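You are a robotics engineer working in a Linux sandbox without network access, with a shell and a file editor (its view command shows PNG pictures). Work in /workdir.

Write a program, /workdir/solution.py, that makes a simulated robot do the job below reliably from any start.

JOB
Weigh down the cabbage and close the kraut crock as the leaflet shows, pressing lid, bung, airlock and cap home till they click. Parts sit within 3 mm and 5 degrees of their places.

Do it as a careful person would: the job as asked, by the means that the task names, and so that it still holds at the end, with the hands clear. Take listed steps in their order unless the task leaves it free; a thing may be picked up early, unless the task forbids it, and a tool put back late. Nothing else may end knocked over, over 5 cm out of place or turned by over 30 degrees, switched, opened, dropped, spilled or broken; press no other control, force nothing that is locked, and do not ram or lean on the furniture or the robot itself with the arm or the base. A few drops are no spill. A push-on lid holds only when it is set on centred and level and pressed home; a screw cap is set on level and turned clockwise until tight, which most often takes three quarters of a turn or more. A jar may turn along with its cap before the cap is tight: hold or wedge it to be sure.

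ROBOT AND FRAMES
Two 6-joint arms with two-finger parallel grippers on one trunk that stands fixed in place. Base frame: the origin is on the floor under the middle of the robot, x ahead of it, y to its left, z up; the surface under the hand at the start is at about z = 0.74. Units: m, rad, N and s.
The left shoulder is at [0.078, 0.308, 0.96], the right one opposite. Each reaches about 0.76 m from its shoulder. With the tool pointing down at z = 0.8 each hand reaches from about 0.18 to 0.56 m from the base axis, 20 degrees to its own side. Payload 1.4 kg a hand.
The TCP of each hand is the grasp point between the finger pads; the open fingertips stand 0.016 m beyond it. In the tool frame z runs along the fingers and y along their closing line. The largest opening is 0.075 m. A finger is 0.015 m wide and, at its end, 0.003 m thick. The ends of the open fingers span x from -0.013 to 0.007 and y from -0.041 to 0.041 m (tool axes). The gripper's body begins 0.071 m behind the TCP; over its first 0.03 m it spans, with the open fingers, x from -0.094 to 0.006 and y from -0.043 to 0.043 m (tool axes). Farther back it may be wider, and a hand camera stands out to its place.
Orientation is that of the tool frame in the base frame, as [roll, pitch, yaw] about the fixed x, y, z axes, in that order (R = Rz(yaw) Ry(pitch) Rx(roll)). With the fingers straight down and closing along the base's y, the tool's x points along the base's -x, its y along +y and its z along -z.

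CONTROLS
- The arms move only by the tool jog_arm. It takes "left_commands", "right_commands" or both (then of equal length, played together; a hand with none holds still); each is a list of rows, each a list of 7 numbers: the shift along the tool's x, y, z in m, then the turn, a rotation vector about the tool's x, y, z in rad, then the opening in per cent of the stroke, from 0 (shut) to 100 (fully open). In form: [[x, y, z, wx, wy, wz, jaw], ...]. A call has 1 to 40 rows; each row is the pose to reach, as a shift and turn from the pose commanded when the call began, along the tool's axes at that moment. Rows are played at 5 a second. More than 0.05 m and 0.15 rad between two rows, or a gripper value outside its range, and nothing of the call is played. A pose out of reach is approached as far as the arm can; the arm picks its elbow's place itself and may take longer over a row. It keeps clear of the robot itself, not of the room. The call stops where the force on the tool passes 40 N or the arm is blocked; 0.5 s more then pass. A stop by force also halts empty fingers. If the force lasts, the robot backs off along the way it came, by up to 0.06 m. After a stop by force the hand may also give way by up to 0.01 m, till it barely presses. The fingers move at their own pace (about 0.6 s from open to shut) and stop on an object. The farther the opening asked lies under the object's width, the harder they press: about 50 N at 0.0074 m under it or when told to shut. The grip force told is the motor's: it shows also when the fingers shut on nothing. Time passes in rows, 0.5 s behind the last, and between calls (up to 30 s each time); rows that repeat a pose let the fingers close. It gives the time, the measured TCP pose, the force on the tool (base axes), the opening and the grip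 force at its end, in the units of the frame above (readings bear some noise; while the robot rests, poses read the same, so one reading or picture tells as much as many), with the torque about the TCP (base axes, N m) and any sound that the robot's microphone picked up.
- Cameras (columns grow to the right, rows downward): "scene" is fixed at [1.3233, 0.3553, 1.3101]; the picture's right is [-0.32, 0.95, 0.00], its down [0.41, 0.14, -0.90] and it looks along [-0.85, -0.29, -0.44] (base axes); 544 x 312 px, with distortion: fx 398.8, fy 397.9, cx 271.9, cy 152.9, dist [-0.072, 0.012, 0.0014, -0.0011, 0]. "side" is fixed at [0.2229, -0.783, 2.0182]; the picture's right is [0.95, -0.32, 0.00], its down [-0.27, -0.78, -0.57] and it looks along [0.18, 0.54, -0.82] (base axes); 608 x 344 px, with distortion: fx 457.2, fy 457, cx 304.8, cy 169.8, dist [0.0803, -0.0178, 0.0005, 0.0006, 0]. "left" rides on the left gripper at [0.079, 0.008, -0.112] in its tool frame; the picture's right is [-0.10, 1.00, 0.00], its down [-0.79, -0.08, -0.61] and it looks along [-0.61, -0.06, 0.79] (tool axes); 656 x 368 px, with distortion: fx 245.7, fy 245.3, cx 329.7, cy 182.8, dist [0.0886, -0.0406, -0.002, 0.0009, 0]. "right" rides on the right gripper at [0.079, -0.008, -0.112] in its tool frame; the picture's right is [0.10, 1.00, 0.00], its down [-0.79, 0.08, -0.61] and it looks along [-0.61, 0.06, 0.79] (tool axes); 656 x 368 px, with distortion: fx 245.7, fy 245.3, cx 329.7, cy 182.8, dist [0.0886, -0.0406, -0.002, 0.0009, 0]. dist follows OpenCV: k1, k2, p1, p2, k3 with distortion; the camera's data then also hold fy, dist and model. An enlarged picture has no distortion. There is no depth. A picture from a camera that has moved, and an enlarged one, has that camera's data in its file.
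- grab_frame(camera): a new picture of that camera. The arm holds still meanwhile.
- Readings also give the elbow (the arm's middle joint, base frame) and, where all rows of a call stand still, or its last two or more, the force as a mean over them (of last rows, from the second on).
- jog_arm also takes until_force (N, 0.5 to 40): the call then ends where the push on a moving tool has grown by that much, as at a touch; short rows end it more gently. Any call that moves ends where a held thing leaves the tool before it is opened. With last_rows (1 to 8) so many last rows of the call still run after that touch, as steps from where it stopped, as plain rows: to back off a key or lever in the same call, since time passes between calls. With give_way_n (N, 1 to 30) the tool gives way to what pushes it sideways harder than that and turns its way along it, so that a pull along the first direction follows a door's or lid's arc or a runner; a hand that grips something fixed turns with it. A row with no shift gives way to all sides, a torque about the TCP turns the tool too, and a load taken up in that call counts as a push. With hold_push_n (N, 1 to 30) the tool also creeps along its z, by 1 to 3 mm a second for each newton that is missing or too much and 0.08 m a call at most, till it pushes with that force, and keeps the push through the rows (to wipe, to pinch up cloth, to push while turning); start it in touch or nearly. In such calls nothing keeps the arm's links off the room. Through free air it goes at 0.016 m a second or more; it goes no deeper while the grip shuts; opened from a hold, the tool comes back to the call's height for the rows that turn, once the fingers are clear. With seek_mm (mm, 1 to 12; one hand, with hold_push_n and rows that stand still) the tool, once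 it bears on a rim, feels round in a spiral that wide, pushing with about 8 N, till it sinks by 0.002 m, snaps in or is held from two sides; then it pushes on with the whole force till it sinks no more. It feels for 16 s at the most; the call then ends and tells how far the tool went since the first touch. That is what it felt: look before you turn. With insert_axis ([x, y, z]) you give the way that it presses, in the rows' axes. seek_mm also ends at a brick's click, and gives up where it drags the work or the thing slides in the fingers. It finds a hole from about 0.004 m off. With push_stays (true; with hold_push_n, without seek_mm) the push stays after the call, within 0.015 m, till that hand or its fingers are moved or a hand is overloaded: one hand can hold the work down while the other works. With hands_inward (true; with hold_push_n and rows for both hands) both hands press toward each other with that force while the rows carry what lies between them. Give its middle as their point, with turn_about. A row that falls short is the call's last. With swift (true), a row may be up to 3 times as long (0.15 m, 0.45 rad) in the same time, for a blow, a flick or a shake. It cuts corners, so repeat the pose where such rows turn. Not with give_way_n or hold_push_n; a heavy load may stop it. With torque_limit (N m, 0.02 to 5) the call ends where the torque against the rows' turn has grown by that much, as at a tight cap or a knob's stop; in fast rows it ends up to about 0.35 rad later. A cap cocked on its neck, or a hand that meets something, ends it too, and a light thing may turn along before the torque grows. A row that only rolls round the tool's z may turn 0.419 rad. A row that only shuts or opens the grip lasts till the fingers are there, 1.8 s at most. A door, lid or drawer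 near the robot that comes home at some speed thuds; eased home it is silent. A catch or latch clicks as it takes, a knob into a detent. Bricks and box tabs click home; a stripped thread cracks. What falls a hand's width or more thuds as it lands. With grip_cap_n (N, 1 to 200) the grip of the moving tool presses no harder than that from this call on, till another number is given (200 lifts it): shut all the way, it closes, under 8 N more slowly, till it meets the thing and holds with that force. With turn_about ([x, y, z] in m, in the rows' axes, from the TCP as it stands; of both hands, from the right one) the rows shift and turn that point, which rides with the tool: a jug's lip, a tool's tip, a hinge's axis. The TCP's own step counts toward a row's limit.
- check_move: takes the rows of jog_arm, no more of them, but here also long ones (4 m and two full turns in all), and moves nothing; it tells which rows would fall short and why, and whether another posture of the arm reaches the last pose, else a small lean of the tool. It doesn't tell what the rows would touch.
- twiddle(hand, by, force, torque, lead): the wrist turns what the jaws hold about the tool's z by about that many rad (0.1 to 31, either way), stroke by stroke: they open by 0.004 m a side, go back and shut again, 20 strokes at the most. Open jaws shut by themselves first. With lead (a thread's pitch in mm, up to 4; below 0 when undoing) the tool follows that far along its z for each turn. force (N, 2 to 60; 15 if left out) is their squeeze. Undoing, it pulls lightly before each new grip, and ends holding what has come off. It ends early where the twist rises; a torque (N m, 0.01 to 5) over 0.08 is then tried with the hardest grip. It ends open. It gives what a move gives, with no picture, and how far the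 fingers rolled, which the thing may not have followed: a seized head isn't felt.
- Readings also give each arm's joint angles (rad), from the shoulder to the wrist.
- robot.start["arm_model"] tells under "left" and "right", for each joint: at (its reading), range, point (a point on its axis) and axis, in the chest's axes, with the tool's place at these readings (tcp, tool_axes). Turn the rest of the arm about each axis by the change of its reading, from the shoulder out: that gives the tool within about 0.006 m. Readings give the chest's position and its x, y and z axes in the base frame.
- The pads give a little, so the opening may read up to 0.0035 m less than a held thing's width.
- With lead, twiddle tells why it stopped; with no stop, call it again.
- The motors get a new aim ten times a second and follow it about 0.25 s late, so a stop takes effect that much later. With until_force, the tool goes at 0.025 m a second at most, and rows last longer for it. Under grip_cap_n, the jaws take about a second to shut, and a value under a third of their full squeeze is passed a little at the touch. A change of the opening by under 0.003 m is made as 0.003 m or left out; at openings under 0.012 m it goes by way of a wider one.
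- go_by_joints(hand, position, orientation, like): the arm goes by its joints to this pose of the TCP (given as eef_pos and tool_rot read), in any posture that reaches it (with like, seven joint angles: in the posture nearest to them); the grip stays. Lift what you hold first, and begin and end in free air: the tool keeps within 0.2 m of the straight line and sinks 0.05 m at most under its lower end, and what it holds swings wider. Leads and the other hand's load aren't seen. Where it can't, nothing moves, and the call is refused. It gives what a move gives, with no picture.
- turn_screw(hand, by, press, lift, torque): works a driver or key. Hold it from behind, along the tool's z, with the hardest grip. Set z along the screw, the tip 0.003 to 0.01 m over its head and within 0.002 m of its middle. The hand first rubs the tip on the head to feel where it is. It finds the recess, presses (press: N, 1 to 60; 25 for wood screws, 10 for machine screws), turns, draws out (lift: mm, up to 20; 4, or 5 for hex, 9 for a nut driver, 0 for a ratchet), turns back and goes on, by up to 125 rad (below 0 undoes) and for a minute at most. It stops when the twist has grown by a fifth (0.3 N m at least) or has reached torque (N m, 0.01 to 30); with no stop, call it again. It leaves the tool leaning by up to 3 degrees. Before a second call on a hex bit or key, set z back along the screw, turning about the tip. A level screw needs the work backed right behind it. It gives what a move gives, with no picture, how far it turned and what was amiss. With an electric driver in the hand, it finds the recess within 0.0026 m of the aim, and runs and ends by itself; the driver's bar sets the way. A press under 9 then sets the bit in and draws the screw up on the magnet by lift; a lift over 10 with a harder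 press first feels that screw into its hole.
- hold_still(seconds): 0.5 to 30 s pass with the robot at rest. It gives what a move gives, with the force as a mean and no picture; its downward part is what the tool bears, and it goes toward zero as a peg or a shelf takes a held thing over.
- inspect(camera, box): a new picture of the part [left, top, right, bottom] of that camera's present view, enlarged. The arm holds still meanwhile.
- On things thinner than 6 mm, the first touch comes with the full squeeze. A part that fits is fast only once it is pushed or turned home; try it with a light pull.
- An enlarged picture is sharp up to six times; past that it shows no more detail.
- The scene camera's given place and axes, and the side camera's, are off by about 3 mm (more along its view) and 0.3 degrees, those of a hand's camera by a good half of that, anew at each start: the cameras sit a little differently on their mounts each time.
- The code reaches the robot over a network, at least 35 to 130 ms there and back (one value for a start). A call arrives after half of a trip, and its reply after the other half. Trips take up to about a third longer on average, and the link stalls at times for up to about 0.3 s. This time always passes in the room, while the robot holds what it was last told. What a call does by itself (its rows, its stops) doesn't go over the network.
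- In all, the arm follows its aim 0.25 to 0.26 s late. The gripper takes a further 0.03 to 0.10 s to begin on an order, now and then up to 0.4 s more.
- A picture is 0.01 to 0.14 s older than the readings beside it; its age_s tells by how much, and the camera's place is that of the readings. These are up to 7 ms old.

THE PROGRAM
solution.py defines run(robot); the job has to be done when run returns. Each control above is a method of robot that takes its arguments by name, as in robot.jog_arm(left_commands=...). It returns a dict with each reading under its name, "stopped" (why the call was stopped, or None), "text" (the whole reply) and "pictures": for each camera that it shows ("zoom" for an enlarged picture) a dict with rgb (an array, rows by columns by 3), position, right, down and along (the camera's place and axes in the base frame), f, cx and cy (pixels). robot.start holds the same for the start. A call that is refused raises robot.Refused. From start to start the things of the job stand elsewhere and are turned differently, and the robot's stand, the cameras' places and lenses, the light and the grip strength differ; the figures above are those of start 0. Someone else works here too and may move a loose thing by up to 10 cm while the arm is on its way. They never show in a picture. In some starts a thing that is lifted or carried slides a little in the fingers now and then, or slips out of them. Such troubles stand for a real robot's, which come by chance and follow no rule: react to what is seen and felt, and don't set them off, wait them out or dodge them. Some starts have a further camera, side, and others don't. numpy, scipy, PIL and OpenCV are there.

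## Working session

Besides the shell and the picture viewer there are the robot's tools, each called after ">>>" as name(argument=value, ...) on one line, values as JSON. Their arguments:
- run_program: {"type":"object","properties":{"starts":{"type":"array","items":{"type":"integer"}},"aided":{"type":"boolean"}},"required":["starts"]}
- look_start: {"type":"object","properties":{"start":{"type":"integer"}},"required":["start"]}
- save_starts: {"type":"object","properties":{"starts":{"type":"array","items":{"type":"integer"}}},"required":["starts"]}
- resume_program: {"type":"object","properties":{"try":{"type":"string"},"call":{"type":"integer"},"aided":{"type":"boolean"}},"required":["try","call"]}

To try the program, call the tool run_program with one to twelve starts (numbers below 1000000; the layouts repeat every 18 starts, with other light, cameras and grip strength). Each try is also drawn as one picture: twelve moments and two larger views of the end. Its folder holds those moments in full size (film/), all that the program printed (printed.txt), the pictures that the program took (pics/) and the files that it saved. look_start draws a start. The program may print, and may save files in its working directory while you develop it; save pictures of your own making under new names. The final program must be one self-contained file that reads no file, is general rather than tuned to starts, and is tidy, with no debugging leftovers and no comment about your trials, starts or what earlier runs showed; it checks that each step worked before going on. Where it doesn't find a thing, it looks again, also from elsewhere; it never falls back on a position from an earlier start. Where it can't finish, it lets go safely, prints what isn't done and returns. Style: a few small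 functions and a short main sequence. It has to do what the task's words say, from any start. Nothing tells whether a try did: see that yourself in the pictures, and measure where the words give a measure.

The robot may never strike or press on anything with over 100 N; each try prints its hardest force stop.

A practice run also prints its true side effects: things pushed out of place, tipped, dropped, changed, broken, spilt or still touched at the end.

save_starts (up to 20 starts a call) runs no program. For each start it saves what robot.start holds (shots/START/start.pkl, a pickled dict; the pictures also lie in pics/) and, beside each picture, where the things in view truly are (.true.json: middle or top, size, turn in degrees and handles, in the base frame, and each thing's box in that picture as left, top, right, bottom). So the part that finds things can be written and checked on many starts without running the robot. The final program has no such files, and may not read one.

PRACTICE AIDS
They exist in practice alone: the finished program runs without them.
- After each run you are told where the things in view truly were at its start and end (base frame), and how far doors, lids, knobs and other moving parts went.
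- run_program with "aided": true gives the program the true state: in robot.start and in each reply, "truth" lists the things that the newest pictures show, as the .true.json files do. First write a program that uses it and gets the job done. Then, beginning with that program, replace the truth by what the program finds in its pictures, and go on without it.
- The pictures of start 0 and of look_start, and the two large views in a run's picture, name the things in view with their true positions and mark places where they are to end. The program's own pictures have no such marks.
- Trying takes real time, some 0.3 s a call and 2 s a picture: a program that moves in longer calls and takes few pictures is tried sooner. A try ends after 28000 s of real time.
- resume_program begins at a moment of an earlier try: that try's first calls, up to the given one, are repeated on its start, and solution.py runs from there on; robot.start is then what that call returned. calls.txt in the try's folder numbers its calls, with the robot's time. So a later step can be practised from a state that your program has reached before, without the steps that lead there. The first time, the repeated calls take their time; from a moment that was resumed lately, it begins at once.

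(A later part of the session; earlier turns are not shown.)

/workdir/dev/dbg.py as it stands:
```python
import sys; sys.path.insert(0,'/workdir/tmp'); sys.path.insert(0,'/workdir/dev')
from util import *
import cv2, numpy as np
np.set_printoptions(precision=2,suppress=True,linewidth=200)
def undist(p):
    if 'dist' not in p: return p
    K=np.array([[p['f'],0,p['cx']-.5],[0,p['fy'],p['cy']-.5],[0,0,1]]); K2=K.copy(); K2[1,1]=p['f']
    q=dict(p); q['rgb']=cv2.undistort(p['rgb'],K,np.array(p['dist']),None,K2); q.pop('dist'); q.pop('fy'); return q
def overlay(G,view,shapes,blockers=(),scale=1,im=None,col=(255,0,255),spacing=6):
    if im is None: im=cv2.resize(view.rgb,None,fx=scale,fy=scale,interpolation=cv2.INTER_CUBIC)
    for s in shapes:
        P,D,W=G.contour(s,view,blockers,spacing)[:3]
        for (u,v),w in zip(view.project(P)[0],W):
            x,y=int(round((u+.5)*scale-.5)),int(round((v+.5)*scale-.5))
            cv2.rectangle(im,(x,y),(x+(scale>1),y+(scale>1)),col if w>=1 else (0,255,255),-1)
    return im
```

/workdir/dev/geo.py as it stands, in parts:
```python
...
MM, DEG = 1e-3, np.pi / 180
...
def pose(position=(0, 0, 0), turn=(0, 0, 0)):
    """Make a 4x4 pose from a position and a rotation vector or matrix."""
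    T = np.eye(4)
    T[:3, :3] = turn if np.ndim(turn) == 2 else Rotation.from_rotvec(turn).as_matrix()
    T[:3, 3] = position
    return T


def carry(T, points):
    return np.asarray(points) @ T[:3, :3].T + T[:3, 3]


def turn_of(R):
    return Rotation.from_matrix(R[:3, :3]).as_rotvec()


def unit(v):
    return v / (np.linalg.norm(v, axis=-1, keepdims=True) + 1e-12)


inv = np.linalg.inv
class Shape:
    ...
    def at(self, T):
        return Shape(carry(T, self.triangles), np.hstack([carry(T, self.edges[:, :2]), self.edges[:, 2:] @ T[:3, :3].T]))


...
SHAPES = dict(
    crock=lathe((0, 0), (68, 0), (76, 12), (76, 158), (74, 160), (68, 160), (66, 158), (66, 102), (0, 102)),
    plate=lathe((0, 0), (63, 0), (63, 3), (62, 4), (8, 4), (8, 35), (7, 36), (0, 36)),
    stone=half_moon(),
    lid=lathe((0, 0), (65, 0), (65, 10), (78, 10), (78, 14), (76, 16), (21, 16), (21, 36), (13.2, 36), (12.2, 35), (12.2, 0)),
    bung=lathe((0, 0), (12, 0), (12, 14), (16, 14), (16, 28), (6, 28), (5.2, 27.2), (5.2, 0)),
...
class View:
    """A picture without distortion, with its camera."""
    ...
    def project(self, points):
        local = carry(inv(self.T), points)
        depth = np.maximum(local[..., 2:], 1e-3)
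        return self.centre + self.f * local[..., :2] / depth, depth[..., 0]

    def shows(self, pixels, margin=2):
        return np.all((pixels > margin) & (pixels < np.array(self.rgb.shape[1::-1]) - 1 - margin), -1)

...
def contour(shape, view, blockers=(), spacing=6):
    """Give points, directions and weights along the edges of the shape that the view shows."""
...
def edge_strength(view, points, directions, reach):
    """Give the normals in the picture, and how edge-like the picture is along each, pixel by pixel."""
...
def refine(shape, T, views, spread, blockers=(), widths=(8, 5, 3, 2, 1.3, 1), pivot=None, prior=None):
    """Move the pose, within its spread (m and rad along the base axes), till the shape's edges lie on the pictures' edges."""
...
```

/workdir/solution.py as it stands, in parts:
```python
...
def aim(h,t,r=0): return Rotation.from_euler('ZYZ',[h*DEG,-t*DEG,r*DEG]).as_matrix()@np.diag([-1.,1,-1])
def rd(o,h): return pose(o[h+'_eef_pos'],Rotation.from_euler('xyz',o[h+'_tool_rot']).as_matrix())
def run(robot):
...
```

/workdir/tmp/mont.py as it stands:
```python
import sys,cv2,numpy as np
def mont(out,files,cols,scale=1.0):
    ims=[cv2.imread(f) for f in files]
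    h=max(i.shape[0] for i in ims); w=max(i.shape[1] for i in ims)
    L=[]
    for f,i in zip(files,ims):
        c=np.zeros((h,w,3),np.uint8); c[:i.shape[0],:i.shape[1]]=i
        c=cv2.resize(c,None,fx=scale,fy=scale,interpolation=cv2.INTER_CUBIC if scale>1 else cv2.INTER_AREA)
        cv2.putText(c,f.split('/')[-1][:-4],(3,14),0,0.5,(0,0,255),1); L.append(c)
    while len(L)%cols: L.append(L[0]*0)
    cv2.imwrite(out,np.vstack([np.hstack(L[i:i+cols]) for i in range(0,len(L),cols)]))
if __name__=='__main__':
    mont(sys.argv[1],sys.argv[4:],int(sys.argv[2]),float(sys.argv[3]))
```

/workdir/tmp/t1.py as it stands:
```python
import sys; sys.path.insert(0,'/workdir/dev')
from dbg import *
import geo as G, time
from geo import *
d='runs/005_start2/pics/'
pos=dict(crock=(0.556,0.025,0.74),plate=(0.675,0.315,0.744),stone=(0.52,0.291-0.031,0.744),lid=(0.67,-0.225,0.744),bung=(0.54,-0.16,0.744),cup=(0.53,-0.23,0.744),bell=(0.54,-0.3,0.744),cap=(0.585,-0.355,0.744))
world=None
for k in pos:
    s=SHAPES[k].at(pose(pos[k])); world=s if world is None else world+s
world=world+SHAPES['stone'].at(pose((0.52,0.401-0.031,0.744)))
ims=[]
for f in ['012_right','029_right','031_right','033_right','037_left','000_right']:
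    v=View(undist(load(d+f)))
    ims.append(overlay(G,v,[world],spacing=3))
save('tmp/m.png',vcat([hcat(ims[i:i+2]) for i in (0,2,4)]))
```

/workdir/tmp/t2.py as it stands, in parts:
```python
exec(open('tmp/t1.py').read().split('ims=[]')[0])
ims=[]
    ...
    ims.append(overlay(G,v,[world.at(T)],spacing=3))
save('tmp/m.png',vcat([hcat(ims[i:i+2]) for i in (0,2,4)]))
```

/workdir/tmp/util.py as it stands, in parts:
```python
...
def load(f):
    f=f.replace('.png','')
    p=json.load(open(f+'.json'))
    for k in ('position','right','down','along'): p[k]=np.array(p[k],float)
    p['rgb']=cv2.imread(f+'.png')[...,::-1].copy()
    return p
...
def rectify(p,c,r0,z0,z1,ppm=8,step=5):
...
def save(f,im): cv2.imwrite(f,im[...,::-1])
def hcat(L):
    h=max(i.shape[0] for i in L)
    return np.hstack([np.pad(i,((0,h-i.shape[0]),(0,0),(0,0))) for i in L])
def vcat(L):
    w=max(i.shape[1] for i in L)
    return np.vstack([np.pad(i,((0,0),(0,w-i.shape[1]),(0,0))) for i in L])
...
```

```bash
cd /workdir; cat > tmp/t3.py <<'E'
exec(open('tmp/t1.py').read().split('ims=[]')[0])
import pickle
L=pickle.load(open('runs/006_start2/log.pkl','rb'))['log']
def rd(o,h): return pose(o[h+'_eef_pos'],Rotation.from_euler('xyz',o[h+'_tool_rot']).as_matrix())
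def search(world,v,T0):
    eye=v.T[:3,3]
    P,D,W=contour(world.at(T0),v)
    res=[]
    for a in np.arange(-6,6.1,0.8):
        for b in np.arange(-9,9.1,0.8):
            T=pose(eye,v.T[:3,:3]@[a*DEG,b*DEG,0])@pose(-eye)
            Q=carry(T,P[::2]); ok=v.shows(v.project(Q)[0])
            s=edge_strength(v,Q[ok],D[::2][ok],3)[2].max(1)
            res.append((np.mean(s*s/(s*s+.01)*W[::2][ok]),T@T0))
    res.sort(key=lambda r:-r[0])
    fits=[refine(world,T,[v],[.02]*3+[.1]*3,pivot=carry(inv(T),eye),widths=(12,8,8,5,5,3,2,1.3,1)) for s,T in res[:3]]
    return max(fits,key=lambda r:r[1])
T=pose((0.48,-0.25,0.9),np.array([3,-4,-6])*DEG)@pose((-0.48,0.25,-0.9)); out=[]
for i,l in enumerate(L):
    v=View(undist(l['pic'])); M=rd(l['o'],'right')
    T,q=search(world,v,T); E=inv(T)
    out.append(E@M)
    print(i,round(q,2),np.array(l['o']['right_joint angles'])[[0,1,3,4,5,6]]/DEG,'rot',turn_of(E)/DEG,'tool',M[:3,:3].T@turn_of(E)/DEG,'tcp',((E@M-M)[:3,3]*1e3).round(1),'lag',((M-l['cmd'])[:3,3]*1e3).round(1))
pickle.dump(out,open('tmp/true6.pkl','wb'))
E
python3 tmp/t3.py
```

```text
0 0.57 [ 6.99 30.48 83.08 51.22 91.67  6.82] rot [-1.69  4.56  6.81] tool [-0.16  4.58 -7.  ] tcp [-1.4 -5.4 -3.5] lag [0.  1.9 0.9]
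1 0.57 [ 6.82 32.6  79.7  52.31 91.67  6.7 ] rot [-1.71  4.49  6.78] tool [-0.15  4.51 -6.98] tcp [-1.4 -3.8 -4.2] lag [0.5 1.7 1.2]
2 0.57 [ 6.88 30.71 83.08 51.28 91.67  6.7 ] rot [-1.67  4.62  6.74] tool [-0.12  4.63 -6.94] tcp [-1.6 -4.5 -4.2] lag [-0.3  0.7 -0.7]
3 0.57 [ 6.99 28.59 86.4  50.08 91.67  6.82] rot [-1.69  4.49  6.52] tool [-0.04  4.5  -6.73] tcp [-1.5 -5.5 -4. ] lag [-0.2  0.9 -1.4]
4 0.57 [ 6.82 30.42 83.42 50.88 91.67  6.7 ] rot [-1.75  4.49  6.79] tool [-0.1  4.5 -7. ] tcp [-1.7 -3.8 -3.8] lag [0.4 0.2 0.4]
5 0.61 [ 6.3  39.82 68.3  56.38 91.67  6.3 ] rot [-1.7   4.38  6.72] tool [-0.13  4.38 -6.93] tcp [-2.  -3.8 -4.4] lag [-0.5  1.   0. ]
6 0.57 [ 6.7  30.71 83.19 51.28 91.67  6.47] rot [-1.64  4.65  6.58] tool [-0.11  4.67 -6.77] tcp [-1.3 -6.7 -4.1] lag [-0.6 -0.6 -0.9]
7 0.55 [ 7.22 22.   95.68 47.38 91.67  6.88] rot [-1.63  4.47  6.73] tool [-0.16  4.49 -6.91] tcp [-2.  -6.9 -3.8] lag [ 0.  -1.5  0.4]
8 0.56 [ 6.59 30.48 83.08 50.99 91.67  6.59] rot [-1.73  4.53  6.81] tool [-0.13  4.54 -7.02] tcp [-1.5 -4.  -3.8] lag [ 1.1 -1.   1.1]
9 0.57 [ 7.79 30.71 82.91 51.11 91.79  7.62] rot [-1.79  4.45  6.5 ] tool [-0.    4.48 -6.73] tcp [-1.4 -6.6 -4. ] lag [ 0.8 -2.   0.5]
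10 0.57 [ 6.82 30.71 83.02 51.11 91.79  6.7 ] rot [-1.74  4.56  6.8 ] tool [-0.09  4.57 -7.02] tcp [-1.5 -4.1 -3.9] lag [ 0.7  0.  -0.2]
11 0.57 [ 5.39 30.48 83.71 50.82 91.5   5.39] rot [-1.61  4.7   6.88] tool [-0.21  4.68 -7.07] tcp [-1.4 -4.3 -4.2] lag [ 0.  -0.6 -1.9]
12 0.57 [ 6.59 30.6  83.08 50.99 91.62  6.42] rot [-1.67  4.52  6.5 ] tool [-0.1   4.53 -6.7 ] tcp [-1.3 -6.3 -3.8] lag [ 1.1 -0.7  0.4]
13 0.53 [12.09 32.03 81.02 52.02 92.88 11.57] rot [-2.11  4.46  6.91] tool [ 0.19  4.5  -7.19] tcp [-1.6 -7.1 -4.3] lag [0.3 0.4 0.2]
14 0.57 [ 6.7  30.6  83.08 51.22 91.9   6.7 ] rot [-1.72  4.6   6.59] tool [-0.04  4.58 -6.82] tcp [-1.4 -5.5 -4.4] lag [ 0.1 -1.1 -0.1]
15 0.54 [ 1.38 30.02 83.88 51.11 90.58  1.6 ] rot [-1.19  4.49  6.46] tool [-0.51  4.48 -6.55] tcp [-1.7 -3.8 -4.4] lag [-0.2  0.2  0.7]
16 0.57 [ 6.7  30.48 83.02 51.22 91.5   6.47] rot [-1.65  4.47  6.79] tool [-0.21  4.51 -6.96] tcp [-1.6 -4.9 -3.8] lag [0.9 0.4 1.5]
17 0.59 [ 6.88 29.68 77.69 57.52 91.5   6.59] rot [-1.48  4.36  6.62] tool [-0.3   4.39 -6.76] tcp [-1.7 -6.6 -5.2] lag [-0.3  1.4 -0.6]
18 0.56 [ 6.82 30.48 83.02 51.28 91.5   6.59] rot [-1.65  4.45  6.64] tool [-0.15  4.49 -6.82] tcp [-1.5 -5.2 -3.7] lag [0.5 0.9 1.3]
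19 0.55 [ 6.82 32.03 87.72 45.09 91.5   6.7 ] rot [-1.61  4.3   6.55] tool [-0.15  4.34 -6.72] tcp [-1.7 -5.2 -4.2] lag [0.2 0.8 1.3]
20 0.58 [ 6.88 30.48 83.42 50.99 91.5   6.7 ] rot [-1.67  4.54  6.62] tool [-0.11  4.57 -6.8 ] tcp [-1.7 -5.6 -4.1] lag [-0.4  1.2 -0.5]
21 0.57 [ 6.7  30.6  83.08 51.11 90.81  3.61] rot [-1.74  4.43  6.86] tool [-0.34  4.53 -7.  ] tcp [-1.3 -4.4 -4. ] lag [ 0.3 -0.6  0.3]
22 0.56 [ 6.7  30.6  82.91 51.28 91.39  6.19] rot [-1.67  4.49  6.77] tool [-0.2   4.54 -6.94] tcp [-1.6 -4.7 -3.9] lag [0.6 0.4 1.3]
23 0.56 [ 6.82 30.6  83.02 51.51 92.3   9.51] rot [-1.72  4.7   6.6 ] tool [ 0.18  4.62 -6.87] tcp [-1.6 -4.7 -3.9] lag [0.  0.6 0.4]
24 0.57 [ 6.7  30.71 82.91 51.62 91.67  6.82] rot [-1.75  4.56  6.69] tool [-0.01  4.58 -6.91] tcp [-1.7 -4.9 -3.9] lag [-0.2  0.1  0.6]
25 0.55 [  6.82  30.83  82.62  51.8   86.92 -12.38] rot [-1.62  3.69  6.57] tool [-1.44  4.   -6.44] tcp [ 0.  -5.5 -4.2] lag [0.8 0.  0.7]
26 0.57 [ 6.82 30.71 82.68 51.51 91.62  6.42] rot [-1.68  4.53  6.71] tool [-0.14  4.56 -6.9 ] tcp [-1.7 -4.9 -4.1] lag [0.4 0.7 0.8]
27 0.54 [ 6.82 31.23 81.7  53.51 96.6  25.9 ] rot [-1.72  5.2   6.46] tool [ 1.59  4.32 -7.11] tcp [-3.7 -3.5 -2.7] lag [0.8 0.1 1.4]
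28 0.57 [ 6.7  31.   82.39 51.91 91.9   6.7 ] rot [-1.71  4.54  6.7 ] tool [-0.04  4.52 -6.93] tcp [-1.6 -4.8 -3.7] lag [ 0.4 -0.9  0.4]
29 0.57 [ 6.88 28.19 87.2  47.1  92.02  6.7 ] rot [-1.96  4.53  6.54] tool [-0.09  4.53 -6.82] tcp [-1.6 -5.7 -5.1] lag [-0.7  0.1 -0.7]
30 0.56 [ 6.82 30.31 83.42 50.82 92.02  6.7 ] rot [-1.8   4.54  6.63] tool [-0.03  4.52 -6.88] tcp [-1.2 -5.2 -3.7] lag [ 0.8 -0.5  0.8]
31 0.57 [ 6.7  33.52 78.32 55.98 91.5   6.59] rot [-1.29  4.44  6.78] tool [-0.19  4.44 -6.9 ] tcp [-1.8 -4.4 -3. ] lag [0.4 0.2 0.8]
32 0.57 [ 6.82 31.   82.62 51.8  91.62  6.59] rot [-1.66  4.59  6.6 ] tool [-0.07  4.6  -6.8 ] tcp [-1.6 -5.3 -4.1] lag [-0.4  0.3 -0.5]
33 0.58 [  7.51  18.22 104.22  28.02  93.51   6.59] rot [-3.52  4.39  5.93] tool [ 0.11  4.4  -6.88] tcp [-1.3 -5.4 -9.4] lag [-0.8 -0.4 -0.7]
34 0.57 [ 6.88 30.48 83.31 50.88 92.02  6.47] rot [-1.88  4.54  6.8 ] tool [ 0.    4.51 -7.08] tcp [-1.4 -4.4 -3.5] lag [ 0.3 -0.3  0.4]
35 0.57 [ 6.19 47.21 56.21 76.38 90.3   6.42] rot [0.37 4.08 6.77] tool [-0.39  4.05 -6.79] tcp [-3.1 -6.4 -0.7] lag [ 0.2 -0.4  0.6]
36 0.58 [ 6.82 30.88 82.79 51.62 91.67  6.59] rot [-1.59  4.6   6.53] tool [-0.13  4.6  -6.72] tcp [-1.5 -6.1 -4.1] lag [-0.3  0.3 -0.9]
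37 0.56 [ 6.99 31.11 82.51 51.62 91.67  4.18] rot [-1.69  4.5   6.46] tool [-0.25  4.51 -6.67] tcp [-1.1 -6.3 -3.6] lag [ 1.2  0.1 -0.3]
38 0.57 [ 6.82 30.88 82.62 51.51 91.62  6.3 ] rot [-1.64  4.48  6.74] tool [-0.19  4.5  -6.92] tcp [-1.6 -4.8 -4. ] lag [1.1 0.2 0.2]
39 0.56 [ 6.47 30.83 82.79 51.39 91.62  9.11] rot [-1.68  4.57  6.73] tool [ 0.1   4.58 -6.92] tcp [-1.9 -4.1 -4.1] lag [ 0.6  0.2 -0.2]
40 0.56 [ 6.7  30.83 82.68 51.51 91.62  6.88] rot [-1.65  4.54  6.6 ] tool [-0.09  4.57 -6.78] tcp [-1.3 -5.8 -3.7] lag [0.9 0.3 1.1]
41 0.55 [  8.71  30.88  82.91  51.51  92.07 -11.17] rot [-1.76  4.3   6.47] tool [-1.4   4.07 -6.7 ] tcp [ 0.3 -6.4 -4. ] lag [ 0.1 -0.5 -0.4]
42 0.56 [ 6.82 30.88 82.51 51.68 91.9   6.3 ] rot [-1.73  4.53  6.77] tool [-0.11  4.52 -7.  ] tcp [-1.6 -4.2 -3.8] lag [ 0.9 -0.5  0.8]
43 0.54 [ 4.81 29.79 84.63 50.82 91.21 24.41] rot [-1.72  4.71  6.58] tool [ 1.57  4.43 -6.8 ] tcp [-3.6 -2.4 -4.2] lag [-0.3 -0.1 -0.6]
44 0.57 [ 6.7  30.71 82.68 51.68 91.67  6.82] rot [-1.59  4.51  6.53] tool [-0.13  4.52 -6.71] tcp [-1.3 -6.3 -3.8] lag [ 0.2 -0.5  1.3]
```

```bash
cd /workdir; cat > dev/kin.py <<'E'
from geo import *

UPPER_ARM, FOREARM, ELBOW_BEND, WRIST = 0.264, 0.25225, 0.2402, 0.074
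TOOL = np.array([0.044, 0.0, 0.1663])
LOW, HIGH = np.array([[-2.5, -1.53, 0.035, -1.535, -1.535, -2.05], [2.5, 2.05, 3.05, 1.535, 1.535, 2.05]])


def spin(axis, angle, position=(0, 0, 0)):
    T = pose(position, np.eye(3))
    i, j = (axis + 1) % 3, (axis + 2) % 3
    T[i, i] = T[j, j] = np.cos(angle)
    T[j, i], T[i, j] = np.sin(angle), -np.sin(angle)
    return T


def forward(base, q):
    """The tool's pose for the joint angles: swing, shoulder, elbow, wrist pitch, wrist yaw, roll."""
    return (spin(2, q[0], base) @ spin(1, q[1], (0.02, 0, 0)) @ spin(1, q[2] - ELBOW_BEND, (0, 0, UPPER_ARM))
            @ spin(1, q[3] + ELBOW_BEND, (0, 0, FOREARM)) @ spin(0, q[4], (0, 0, WRIST)) @ spin(2, q[5]) @ pose(TOOL, np.eye(3)))


def inverse(base, T):
    """The joint angles for a pose of the tool, elbow up, and their smallest margin (rad, below 0 out of reach)."""
    wrist = carry(T, -TOOL) - base
    swing = np.arctan2(wrist[1], wrist[0])
    R = spin(2, -swing)[:3, :3] @ T[:3, :3]
    pitch = np.arctan2(R[0, 2], R[2, 2]) % (2 * np.pi)
    out, up = np.hypot(*wrist[:2]) - 0.02 - WRIST * np.sin(pitch), wrist[2] - WRIST * np.cos(pitch)
    cosine = (out ** 2 + up ** 2 - UPPER_ARM ** 2 - FOREARM ** 2) / (2 * UPPER_ARM * FOREARM)
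    bend = np.arccos(np.clip(cosine, -1, 1))
    shoulder = np.arctan2(out, up) - np.arctan2(FOREARM * np.sin(bend), UPPER_ARM + FOREARM * np.cos(bend))
    q = np.array([swing, shoulder, bend + ELBOW_BEND, pitch - shoulder - bend - ELBOW_BEND, -np.arcsin(R[1, 2]), np.arctan2(R[1, 0], R[1, 1])])
    return q, min(np.min(q - LOW), np.min(HIGH - q), 0.6 - cosine * 0.6 if cosine > 1 else bend / 2)
E
cat > tmp/t4.py <<'E'
import sys; sys.path.insert(0,'/workdir/dev')
from dbg import *
from kin import *
import pickle
from scipy.optimize import least_squares
L=pickle.load(open('runs/006_start2/log.pkl','rb'))['log']; TR=pickle.load(open('tmp/true6.pkl','rb'))
def rd(o,h): return pose(o[h+'_eef_pos'],Rotation.from_euler('xyz',o[h+'_tool_rot']).as_matrix())
base=np.array([0.06,-0.3,0.96])
Q=[inverse(base,rd(l['o'],'right'))[0] for l in L]
for i in (0,25,33,43):
    print(Q[i]/DEG,np.array(L[i]['o']['right_joint angles'])[[0,1,3,4,5,6]]/DEG, abs(forward(base,Q[i])-rd(L[i]['o'],'right')).max())
def res(x,mount):
    r=[]
    for q,T in zip(Q,TR):
        P=forward(base,q+x[:6])@pose(x[6:9]*mount,x[9:12]*mount)
        r.append(np.r_[(P-T)[:3,3]/1e-3,turn_of(P@inv(T))/(0.15*DEG)])
    return np.r_[np.ravel(r),x[:6]/0.1,x[6:9]/0.002,x[9:]/0.004]
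for mount in (0,1):
    s=least_squares(res,np.zeros(12),args=(mount,))
    r=s.fun[:-12].reshape(-1,6)
    print('dq',s.x[:6]/DEG,s.x[6:9]*1e3,s.x[9:]/DEG,'rms',r.std(0),r.mean(0),abs(r).max(0))
E
python3 tmp/t4.py
```

```text
[ 6.99 30.44 83.2  51.15  1.64  6.77] [ 6.99 30.48 83.08 51.22 91.67  6.82] 4.996003610813204e-16
[  6.83  30.8   82.67  51.72  -3.11 -12.37] [  6.82  30.83  82.62  51.8   86.92 -12.38] 2.7755575615628914e-16
[  7.46  18.21 104.27  27.91   3.54   6.56] [  7.51  18.22 104.22  28.02  93.51   6.59] 2.220446049250313e-16
[ 4.82 29.93 84.45 50.82  1.3  24.46] [ 4.81 29.79 84.63 50.82 91.21 24.41] 2.220446049250313e-16
dq [-0.11  4.14 -5.76  6.11 -0.38 -6.85] [0. 0. 0.] [0. 0. 0.] rms [0.86 1.04 0.95 0.56 0.74 0.84] [-0.11 -0.02 -0.02  0.   -0.05  0.02] [3.33 2.43 4.09 1.81 2.96 1.69]
dq [-0.27  4.06 -4.88  5.19 -0.68 -7.  ] [-0.96  0.36 -3.2 ] [ 0.28  0.12 -0.01] rms [0.58 1.07 0.98 0.57 0.67 0.84] [-0.09 -0.01 -0.   -0.   -0.03  0.01] [1.96 2.74 4.23 1.84 2.97 1.7 ]
```

```bash
cd /workdir; cat >> tmp/t4.py <<'E'
for i in (0,5,7,13,15,17,19,25,27,33,35,41,43): print(i,Q[i]/DEG,r[i])
# alternative: wrist errors turn about a point fixed in the tool, small errors in the other joints
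def res2(x):
    r=[]
    for q,T in zip(Q,TR):
        P=forward(base,q+np.r_[x[:3],0,0,0]); P2=forward(base,q+x[:6])
        P[:3,:3]=P2[:3,:3]; P[:3,3]+=x[6]*(P2-P)[:3,3]+P[:3,:3]@x[7:10]
        r.append(np.r_[(P-T)[:3,3]/1e-3,turn_of(P@inv(T))/(0.15*DEG)])
    return np.r_[np.ravel(r),x[:6]/0.1,x[6],x[7:]/0.002]
s=least_squares(res2,np.zeros(10)); r=s.fun[:-10].reshape(-1,6)
print('dq',s.x[:6]/DEG,s.x[6],s.x[7:]*1e3,'rms',r.std(0),r.mean(0),abs(r).max(0))
E
python3 tmp/t4.py | tail -14
```

```text
0 [ 6.99 30.44 83.2  51.15  1.64  6.77] [-0.16  0.19 -0.51 -0.23 -0.51 -0.97]
5 [ 6.33 39.8  68.39 56.37  1.69  6.41] [-1.81 -1.78 -2.06 -0.05  0.82 -0.48]
7 [ 7.19 22.03 95.67 47.49  1.63  6.92] [ 1.96  2.13  2.28 -0.42  0.08 -0.42]
13 [12.07 31.93 81.05 51.87  2.86 11.61] [-0.3   1.67 -0.16 -0.24  0.14 -1.7 ]
15 [ 1.43 29.98 83.94 51.08  0.51  1.58] [ 0.18 -1.17  0.62 -0.46 -0.15  1.41]
17 [ 6.89 29.72 77.76 57.46  1.53  6.63] [-0.1   1.4   1.48 -1.45  0.69  0.3 ]
19 [ 6.79 32.06 87.57 45.25  1.48  6.64] [ 0.16  0.03 -0.29 -0.58  1.13  0.73]
25 [  6.83  30.8   82.67  51.72  -3.11 -12.37] [-0.11  0.8   0.11  0.03  0.85  0.52]
27 [ 6.79 31.22 81.76 53.5   6.58 25.8 ] [ 0.18 -1.5  -1.18  1.42  0.11  1.13]
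33 [  7.46  18.21 104.27  27.91   3.54   6.56] [1.92 0.66 4.23 0.42 0.73 1.31]
35 [ 6.2  47.15 56.26 76.34  0.35  6.41] [-1.46  0.94 -2.74 -1.55  2.97 -0.17]
41 [  8.72  30.84  82.99  51.49   2.17 -11.14] [-0.39  1.82  0.17 -0.42  0.78  1.26]
43 [ 4.82 29.93 84.45 50.82  1.3  24.46] [ 0.53 -2.74 -0.01  1.84 -0.68  0.6 ]
dq [-0.24  1.37 -1.52  4.64 -0.4  -6.99] 0.30123083949803464 [ 2.51 -1.86  0.8 ] rms [0.33 0.97 0.92 0.54 0.74 0.84] [-0.06 -0.01  0.01 -0.01 -0.    0.02] [0.92 2.01 4.8  1.59 3.   1.69]
```

```bash
cd /workdir; cat >> tmp/t4.py <<'E'
def res3(x):
    r=[]
    for q,T in zip(Q,TR):
        P=forward(base+x[6:9],q+x[:6])@pose(x[9:12])
        r.append(np.r_[(P-T)[:3,3]/1e-3,turn_of(P@inv(T))/(0.15*DEG)])
    return np.r_[np.ravel(r),x[:6]/0.1,x[6:9]/0.03,x[9:]/0.03]
s=least_squares(res3,np.zeros(12)); r=s.fun[:-12].reshape(-1,6)
print('dq',s.x[:6]/DEG,s.x[6:9]*1e3,s.x[9:]*1e3,'rms',r.std(0),r.mean(0),abs(r).max(0))
E
python3 tmp/t4.py | tail -1
cat > solution.py <<'E'
import sys; sys.path.insert(0,'/workdir/dev')
from kin import *
import pickle
def aim(h,t,r=0): return Rotation.from_euler('ZYZ',[h*DEG,-t*DEG,r*DEG]).as_matrix()@np.diag([-1.,1,-1])
def rd(o,h): return pose(o[h+'_eef_pos'],Rotation.from_euler('xyz',o[h+'_tool_rot']).as_matrix())
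CAM=pose([0.079,0,-0.112])
def run(robot):
    cmd={h:rd(robot.start,h) for h in('left','right')}
    log=[]
    def move(h,T,jaw=100,step=0.04,pic=True):
        D=inv(cmd[h])@T; rv=turn_of(D)
        n=int(max(np.linalg.norm(D[:3,3])/step,np.linalg.norm(rv)/0.14))+1
        rows=[[*(D[:3,3]*k/n),*(rv*k/n),jaw] for k in range(1,n+1)]
        o=robot.jog_arm(**{h+'_commands':rows+rows[-1:]}); cmd[h]=T
        if pic:
            g=robot.grab_frame(camera=h)
            log.append(dict(hand=h,cmd=T,o={k:v for k,v in o.items() if k not in('pictures','truth')},pic=g['pictures'][h]))
    th={t['name']:np.array(t['centre']) for t in robot.start['truth']['things']} if isinstance(robot.start['truth'],dict) else {t['name']:np.array(t['centre']) for t in robot.start['truth']}
    rng=np.random.default_rng(0)
    for h,sy in(('right',-1),('left',1)):
        base=np.array([0.06,0.3*sy,0.96]); home=cmd[h]
        n=0
        while n<22:
            look=th['kraut crock']+[0,0,0.04] if n>=12 else np.array([0.57,0.27*sy,0.76])
            az=np.degrees(np.arctan2(*(look-base)[1::-1]))
            R=aim(az+rng.uniform(-50,50),rng.uniform(-5,60),rng.uniform(-10,10))
            ray=unit(R@np.array([-0.3,0,0.95]))
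            p=look-ray*rng.uniform(0.2,0.36)-R@CAM[:3,3]
            T=pose(p,R)
            if inverse(base,T)[1]<0.08 or min(p[2],(T@CAM)[2,3])<(0.95 if n>=12 or p[1]*sy<0.2 else 0.87) or p[0]<0.28 or p[0]>0.66: continue
            if n==12 or (n and cmd[h][2,3]<0.95 and p[1]*sy<0.2): move(h,pose([0.42,0.25*sy,1.0],aim(0,25)),pic=False)
            move(h,T); n+=1
        move(h,home,pic=False)
    pickle.dump(dict(log=log,truth=robot.start['truth'],model=robot.start['arm_model']),open('log.pkl','wb'))
E
```

```text
dq [-0.43  0.91 -0.69  4.27 -0.44 -7.17] [16.67  4.23  0.82] [3.34 0.1  0.36] rms [0.32 0.85 0.43 0.51 0.73 0.84] [-0.   -0.   -0.   -0.01 -0.    0.01] [1.12 1.98 1.46 1.56 3.01 1.7 ]
```

>>> run_program(starts=[12], aided=true)

```text
start 12: the program ran to its end; ended at 98 s after 92 calls; force stops 0; side effects: none; picture: runs/007_start12/film.png
truly, at the start (base frame, m): kraut crock middle [0.523, -0.034, 0.82], turned -112.0 degrees; brine plate middle [0.675, 0.265, 0.762], turned -90.0 degrees; stone weight middle [0.52, 0.351, 0.761], turned 0.0 degrees; stone weight middle [0.52, 0.241, 0.761], turned 0.0 degrees; airlock bell middle [0.54, -0.35, 0.767], turned -90.0 degrees; crock lid middle [0.67, -0.275, 0.762], turned -90.0 degrees; bung middle [0.54, -0.21, 0.758], turned -90.0 degrees; airlock cup middle [0.53, -0.28, 0.783], turned -90.0 degrees; dust cap middle [0.585, -0.405, 0.752], turned -90.0 degrees; crock weights tray middle [0.605, 0.305, 0.747], turned -90.0 degrees
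truly, at the end (base frame, m): kraut crock middle [0.523, -0.034, 0.82], turned -112.0 degrees; brine plate middle [0.675, 0.265, 0.762], turned -90.0 degrees; stone weight middle [0.52, 0.351, 0.761], turned 0.0 degrees; stone weight middle [0.52, 0.241, 0.761], turned 0.0 degrees; airlock bell middle [0.54, -0.35, 0.767], turned -90.0 degrees; crock lid middle [0.67, -0.275, 0.762], turned -90.0 degrees; bung middle [0.54, -0.21, 0.758], turned -90.0 degrees; airlock cup middle [0.53, -0.28, 0.783], turned -90.0 degrees; dust cap middle [0.585, -0.405, 0.752], turned -90.0 degrees; crock weights tray middle [0.605, 0.305, 0.747], turned -90.0 degrees
```

```bash
cd /workdir; cat > tmp/t5.py <<'E'
import sys; sys.path.insert(0,'/workdir/dev')
from dbg import *
import geo as G, time, pickle
from kin import *
from scipy.optimize import least_squares
D=pickle.load(open('runs/007_start12/log.pkl','rb')); L=D['log']
pos=dict(crock=(0.523,-0.034,0.74),plate=(0.675,0.265,0.744),stone=(0.52,0.241-0.031,0.744),lid=(0.67,-0.275,0.744),bung=(0.54,-0.21,0.744),cup=(0.53,-0.28,0.744),bell=(0.54,-0.35,0.744),cap=(0.585,-0.405,0.744))
world=SHAPES['stone'].at(pose((0.52,0.351-0.031,0.744)))
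for k in pos: world=world+SHAPES[k].at(pose(pos[k]))
src=open('tmp/t3.py').read(); exec(src[src.index('def rd'):src.index('T=pose((0.48')])
out={}
for h,sy in(('right',-1),('left',1)):
    base=np.array([0.06,0.3*sy,0.96]); Ls=[l for l in L if l['hand']==h]
    Ms=[rd(l['o'],h) for l in Ls]; Q=[inverse(base,M)[0] for M in Ms]; V=[View(undist(l['pic'])) for l in Ls]
    model=lambda x,q: forward(base+x[6:9],q+x[:6])@pose(x[9:12],x[12:15])
    x=np.zeros(15); TR=[]; qs=[]
    def res(x):
        r=[]
        for q,T,w in zip(Q,TR,qs):
            P=model(x,q); r.append(np.r_[(P-T)[:3,3]/1e-3,turn_of(P@inv(T))/(0.2*DEG)])
        return np.r_[np.ravel(r),x[:3]/0.02,x[3:6]/0.1,x[6:9]/0.03,x[9:12]/0.002,x[12:]/0.004]
    for i in range(len(Ls)):
        T0=Ms[i]@inv(model(x,Q[i]))
        if i<5: T,q=search(world,V[i],T0)
        else: T,q=refine(world,T0,[V[i]],[.005]*3+[.02]*3,pivot=carry(inv(T0),V[i].T[:3,3]))
        TR.append(inv(T)@Ms[i]); qs.append(q)
        s=least_squares(res,x,loss='soft_l1'); x=s.x
    for it in range(2):
        for i in range(len(Ls)):
            T0=Ms[i]@inv(model(x,Q[i]))
            T,qs[i]=refine(world,T0,[V[i]],[.005]*3+[.02]*3,pivot=carry(inv(T0),V[i].T[:3,3])); TR[i]=inv(T)@Ms[i]
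        s=least_squares(res,x,loss='soft_l1'); x=s.x
    r=s.fun[:-15].reshape(-1,6)
    print(h,'dq',x[:6]/DEG,'base',x[6:9]*1e3,'mount',x[9:12]*1e3,x[12:]/DEG,'\n rms',r.std(0))
    for i in range(0,len(Ls),2): print(i,round(qs[i],2),(Q[i]/DEG).round(0),(r[i]*[1,1,1,.2,.2,.2]).round(1),((TR[i]-Ms[i])[:3,3]*1e3).round(0))
    out[h]=[overlay(G,V[i],[world.at(Ms[i]@inv(model(x,Q[i])))],spacing=3)[:260] for i in (3,8,14,19)]
save('tmp/m.png',vcat([hcat([a,b]) for a,b in zip(out['right'],out['left'])]))
E
python3 tmp/t5.py
```

```text
right dq [ 0.38 -0.2   0.33  0.8   1.15 -2.65] base [ 4.07  1.71 -4.22] mount [ 0.18 -1.07 -5.09] [-0.11 -0.25  0.01] 
 rms [0.46 0.77 0.98 1.59 0.73 0.82]
0 0.5 [ -7.  30.  90.  38. -21. -38.] [-0.6 -1.3 -0.8 -0.   0.  -0.1] [-0. -1. -1.]
2 0.62 [ 3. 44. 64. 56. -2. -9.] [ 0.   0.8 -0.3 -0.1 -0.   0.2] [-1. -3.  1.]
4 0.53 [ -6.  19.  95.  43. -15. -33.] [-0.2 -0.  -1.  -0.1  0.1  0. ] [-1. -2. -0.]
6 0.61 [ 4. 44. 44. 82.  0. -3.] [-0.1 -1.1 -0.2 -0.2 -0.  -0.1] [-1. -1.  1.]
8 0.57 [ 8. 28. 86. 44.  8.  9.] [-0.5  1.  -0.3 -0.2 -0.1  0.3] [-2. -3.  0.]
10 0.61 [ 7. 47. 53. 70.  9. 38.] [ 0.4  0.1  0.9 -0.3 -0.1  0.4] [-3. -1. -0.]
12 0.59 [ 21.  24.  81.  47. -23. -44.] [-0.2  0.8 -1.1  0.4  0.   0.2] [ 2. -5. -1.]
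14 0.56 [ 40. -14. 136.   6.  16.  21.] [ 0.1  0.5  0.1  0.4  0.2 -0.2] [-2. -7. -5.]
16 0.62 [34. 27. 53. 78.  6. 15.] [ 0.  -0.5  0.4  0.3  0.1  0. ] [-0. -4. -1.]
18 0.56 [27. 18. 84. 46. -5. -2.] [ 0.6 -1.1  0.5  0.3 -0.1 -0.2] [-1. -4. -2.]
20 0.59 [ 29.   9. 107.  21.  -0.   6.] [-0.3  1.2  0.   0.3 -0.1 -0. ] [-1. -6. -3.]
left dq [ 0.27  0.34 -0.65 -1.56  0.4   1.52] base [-9.4  -1.13 -1.39] mount [ 1.33 -0.    0.07] [-0.04  0.24  0.  ] 
 rms [0.66 0.93 1.22 1.26 0.63 0.74]
0 0.67 [-15.  26.  84.  52. -18. -54.] [ 0.5  0.2 -0.1  0.1 -0.   0. ] [-2. -3.  0.]
2 0.62 [ 24.   5. 127.  17.  38.  47.] [-0.3 -0.  -2.2  0.3  0.  -0. ] [-1.  5.  4.]
4 0.63 [ -4.  47.  62.  57.  -8. -36.] [ 0.1 -0.9  0.   0.   0.1 -0.3] [-2.  1. -1.]
6 0.66 [-14.  24.  79.  60. -16. -52.] [0.3 0.3 0.  0.1 0.1 0.1] [-2. -3.  0.]
8 0.62 [-20.  24.  93.  42. -27. -42.] [ 0.1 -0.6 -0.4  0.2  0.  -0. ] [-2. -2.  0.]
10 0.67 [ -8.  48.  56.  65. -14. -47.] [ 0.4  0.7 -0.2  0.2  0.1 -0.1] [-2. -2. -1.]
12 0.6 [-45.  37.  54.  64. -19. -28.] [ 0.2  0.9  1.7 -0.3 -0.   0.1] [-4. -6. -1.]
14 0.61 [-40.  23.  88.  29.  -8.  -2.] [ 1.5  0.6 -0.1 -0.2 -0.4 -0.1] [-4. -5.  2.]
16 0.69 [-20.  15.  93.  36.  27.  30.] [ 0.6 -2.3 -1.2 -0.3  0.  -0. ] [-1.  1.  4.]
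18 0.6 [-51.  23.  77.  52. -28. -47.] [ 0.5  0.3  2.5 -0.4  0.1  0.3] [-5. -6. -2.]
20 0.59 [-38.  25.  67.  58.  -5. -12.] [ 0.9  1.3  0.6 -0.3 -0.1  0.1] [-3. -5.  1.]
```

View /workdir/tmp/m.png

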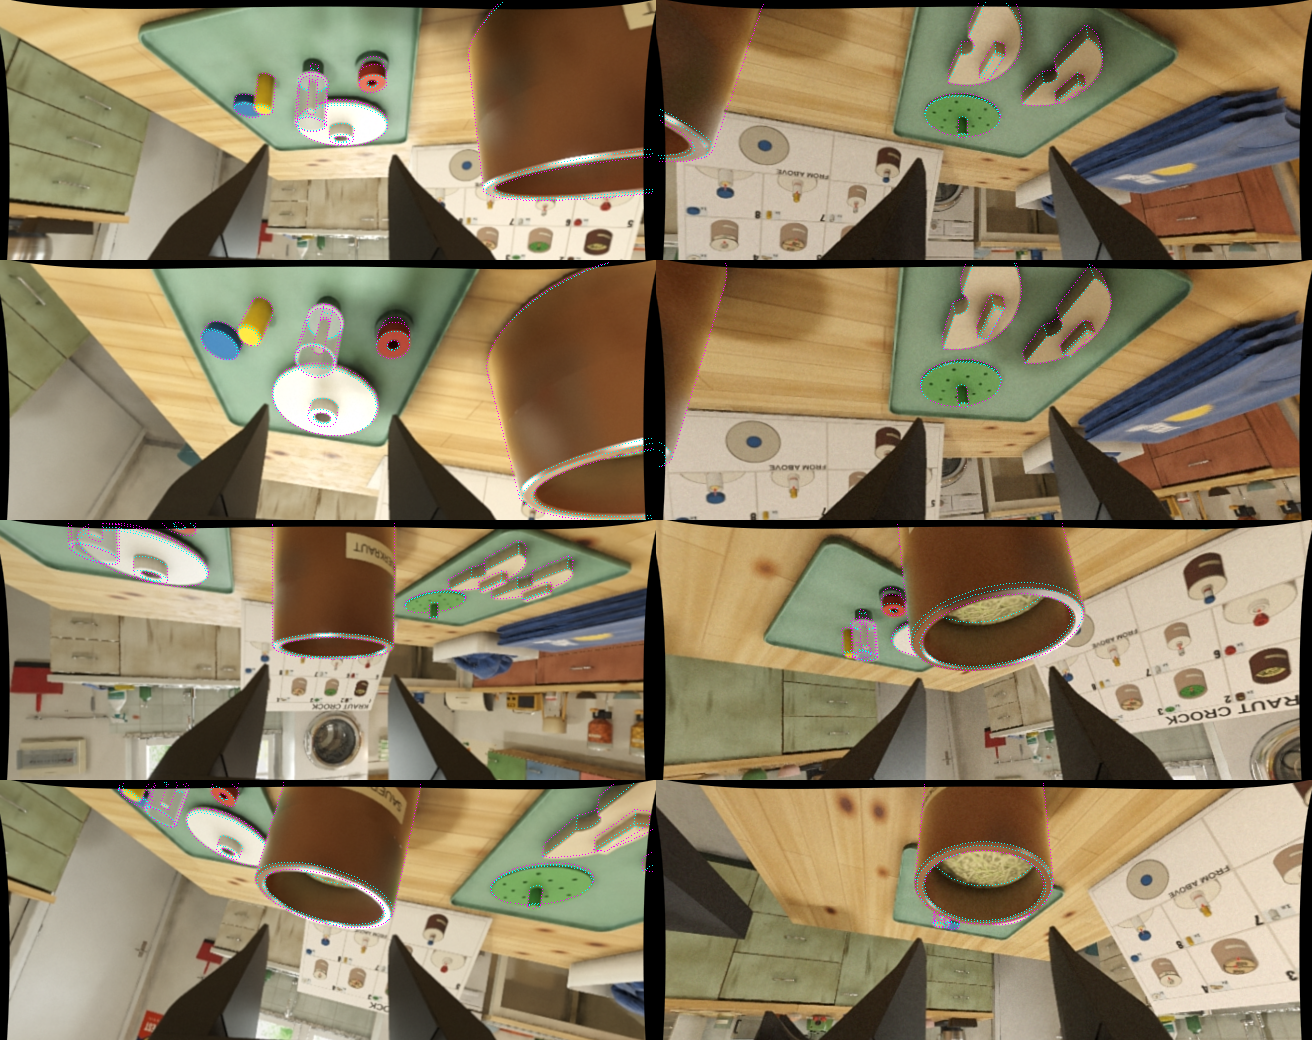

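```bash
cd /workdir; cat > solution.py <<'E'
import sys; sys.path.insert(0,'/workdir/dev')
from kin import *
import pickle
def aim(h,t,r=0): return Rotation.from_euler('ZYZ',[h*DEG,-t*DEG,r*DEG]).as_matrix()@np.diag([-1.,1,-1])
def rd(o,h): return pose(o[h+'_eef_pos'],Rotation.from_euler('xyz',o[h+'_tool_rot']).as_matrix())
def run(robot):
    cmd={h:rd(robot.start,h) for h in('left','right')}
    def move(h,T,jaw=100,step=0.04):
        D=inv(cmd[h])@T; rv=turn_of(D)
        n=int(max(np.linalg.norm(D[:3,3])/step,np.linalg.norm(rv)/0.14))+1
        rows=[[*(D[:3,3]*k/n),*(rv*k/n),jaw] for k in range(1,n+1)]
        o=robot.jog_arm(**{h+'_commands':rows+rows[-1:]*3}); cmd[h]=T
        print(o[h+'_eef_pos'],o[h+'_tool_rot'],o[h+'_finger_gap'])
    v=View(robot.start['pictures']['scene'])
    def zoom(X,r):
        (u,w),z=v.project(np.array(X)); s=r*v.f/z
        robot.inspect(camera='scene',box=[int(u-s),int(max(0,w-s*0.57)),int(u+s),int(max(0,w-s*0.57)+s*1.14)])
    p=np.array([0.33,-0.3,0.9])
    az=np.degrees(np.arctan2(*(p-v.T[:3,3])[1::-1])); print(az)
    for h in(az-90,az):
        move('right',pose(p,aim(h,0)),50); zoom(p+[0,0,0.07],0.2); zoom(p+[0,0,0.025],0.09)
    move('right',pose(p,aim(0,0)),100)
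    for j in(100,40,0):
        move('right',cmd['right'],j)
        robot.inspect(camera='right',box=[200,120,460,266])
    robot.inspect(camera='right',box=[0,0,656,368])
    robot.grab_frame(camera='right')
E
```

```text
(no output)
```

>>> run_program(starts=[1], aided=true)

```text
start 1: the program ran to its end; ended at 14 s after 15 calls; force stops 0; side effects: none; picture: runs/008_start1/film.png
truly, at the start (base frame, m): kraut crock middle [0.521, -0.032, 0.82], turned -1.0 degrees; brine plate middle [0.632, 0.206, 0.762], turned -88.0 degrees; stone weight middle [0.474, 0.287, 0.761], turned 2.0 degrees; stone weight middle [0.477, 0.177, 0.761], turned 2.0 degrees; airlock bell middle [0.544, -0.333, 0.767], turned -122.0 degrees; crock lid middle [0.67, -0.275, 0.762], turned -90.0 degrees; bung middle [0.54, -0.21, 0.758], turned -90.0 degrees; airlock cup middle [0.53, -0.28, 0.783], turned -90.0 degrees; dust cap middle [0.585, -0.405, 0.752], turned -90.0 degrees; airlock parts tray middle [0.605, -0.305, 0.751], turned -90.0 degrees; crock weights tray middle [0.56, 0.244, 0.747], turned -88.0 degrees
truly, at the end (base frame, m): kraut crock middle [0.521, -0.032, 0.82], turned -1.0 degrees; brine plate middle [0.632, 0.206, 0.762], turned -88.0 degrees; stone weight middle [0.474, 0.287, 0.761], turned 2.0 degrees; stone weight middle [0.477, 0.177, 0.761], turned 2.0 degrees; airlock bell middle [0.544, -0.333, 0.767], turned -122.0 degrees; crock lid middle [0.67, -0.275, 0.762], turned -90.0 degrees; bung middle [0.54, -0.21, 0.758], turned -90.0 degrees; airlock cup middle [0.53, -0.28, 0.783], turned -90.0 degrees; dust cap middle [0.585, -0.405, 0.752], turned -90.0 degrees; airlock parts tray middle [0.605, -0.305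, 0.751], turned -90.0 degrees; crock weights tray middle [0.56, 0.244, 0.747], turned -88.0 degrees
55.51471089057806
[0.3298, -0.3007, 0.8997] [3.14, 0.004, 2.547] 0.038
[0.3302, -0.3008, 0.8999] [3.138, 0.001, -2.178] 0.038
[0.3303, -0.3001, 0.9008] [3.142, -0.002, -3.138] 0.0751
[0.3303, -0.3001, 0.9008] [3.142, -0.002, -3.138] 0.0751
[0.3303, -0.2999, 0.9007] [3.142, -0.002, -3.142] 0.0302
[0.3303, -0.2998, 0.9007] [3.142, -0.002, -3.142] 0.0
```

```bash
cd /workdir; ls runs/008_start1/pics/*zoom.json | tr '\n' ' '; cat runs/008_start1/pics/014_zoom.json; python3 -c "
import sys; sys.path.insert(0,'tmp')
from util import *
d='runs/008_start1/pics/'
c=(0.33,-0.3)
def rect(f,r0,z0,z1,ppm,step):
    import util
    p=load(d+f); p['position']=p['position']-[0,0,0.16]
    return rectify(p,c,r0,z0,z1,ppm,step)
a=rect('002_zoom',130,-30,170,3,10); b=rect('005_zoom',130,-30,170,3,10)
e=rect('003_zoom',70,-25,75,5,5); f=rect('006_zoom',70,-25,75,5,5)
save('tmp/m.png',vcat([hcat([a,b]),hcat([e,f])]))
"; python3 tmp/mont.py tmp/m2.png 2 1 runs/008_start1/pics/{009,011,013,014}_zoom.png
```

```text
runs/008_start1/pics/002_zoom.json runs/008_start1/pics/003_zoom.json runs/008_start1/pics/006_zoom.json runs/008_start1/pics/007_zoom.json runs/008_start1/pics/010_zoom.json runs/008_start1/pics/013_zoom.json runs/008_start1/pics/015_zoom.json runs/008_start1/pics/016_zoom.json cat: runs/008_start1/pics/014_zoom.json: No such file or directory
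Traceback (most recent call last):
  File "<string>", line 10, in <module>
    a=rect('002_zoom',130,-30,170,3,10); b=rect('005_zoom',130,-30,170,3,10)
                                           ~~~~^^^^^^^^^^^^^^^^^^^^^^^^^^^^^
  File "<string>", line 8, in rect
    p=load(d+f); p['position']=p['position']-[0,0,0.16]
  File "/workdir/tmp/util.py", line 4, in load
    p=json.load(open(f+'.json'))
                ~~~~^^^^^^^^^^^
FileNotFoundError: [Errno 2] No such file or directory: 'runs/008_start1/pics/005_zoom.json'
[ WARN:0@0.006] global loadsave.cpp:275 findDecoder imread_('runs/008_start1/pics/009_zoom.png'): can't open/read file: check file path/integrity
[ WARN:0@0.006] global loadsave.cpp:275 findDecoder imread_('runs/008_start1/pics/011_zoom.png'): can't open/read file: check file path/integrity
[ WARN:0@0.013] global loadsave.cpp:275 findDecoder imread_('runs/008_start1/pics/014_zoom.png'): can't open/read file: check file path/integrity
Traceback (most recent call last):
  File "/workdir/tmp/mont.py", line 13, in <module>
    mont(sys.argv[1],sys.argv[4:],int(sys.argv[2]),float(sys.argv[3]))
    ~~~~^^^^^^^^^^^^^^^^^^^^^^^^^^^^^^^^^^^^^^^^^^^^^^^^^^^^^^^^^^^^^^
  File "/workdir/tmp/mont.py", line 4, in mont
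    h=max(i.shape[0] for i in ims); w=max(i.shape[1] for i in ims)
  File "/workdir/tmp/mont.py", line 4, in <genexpr>
    h=max(i.shape[0] for i in ims); w=max(i.shape[1] for i in ims)
          ^^^^^^^
AttributeError: 'NoneType' object has no attribute 'shape'
```

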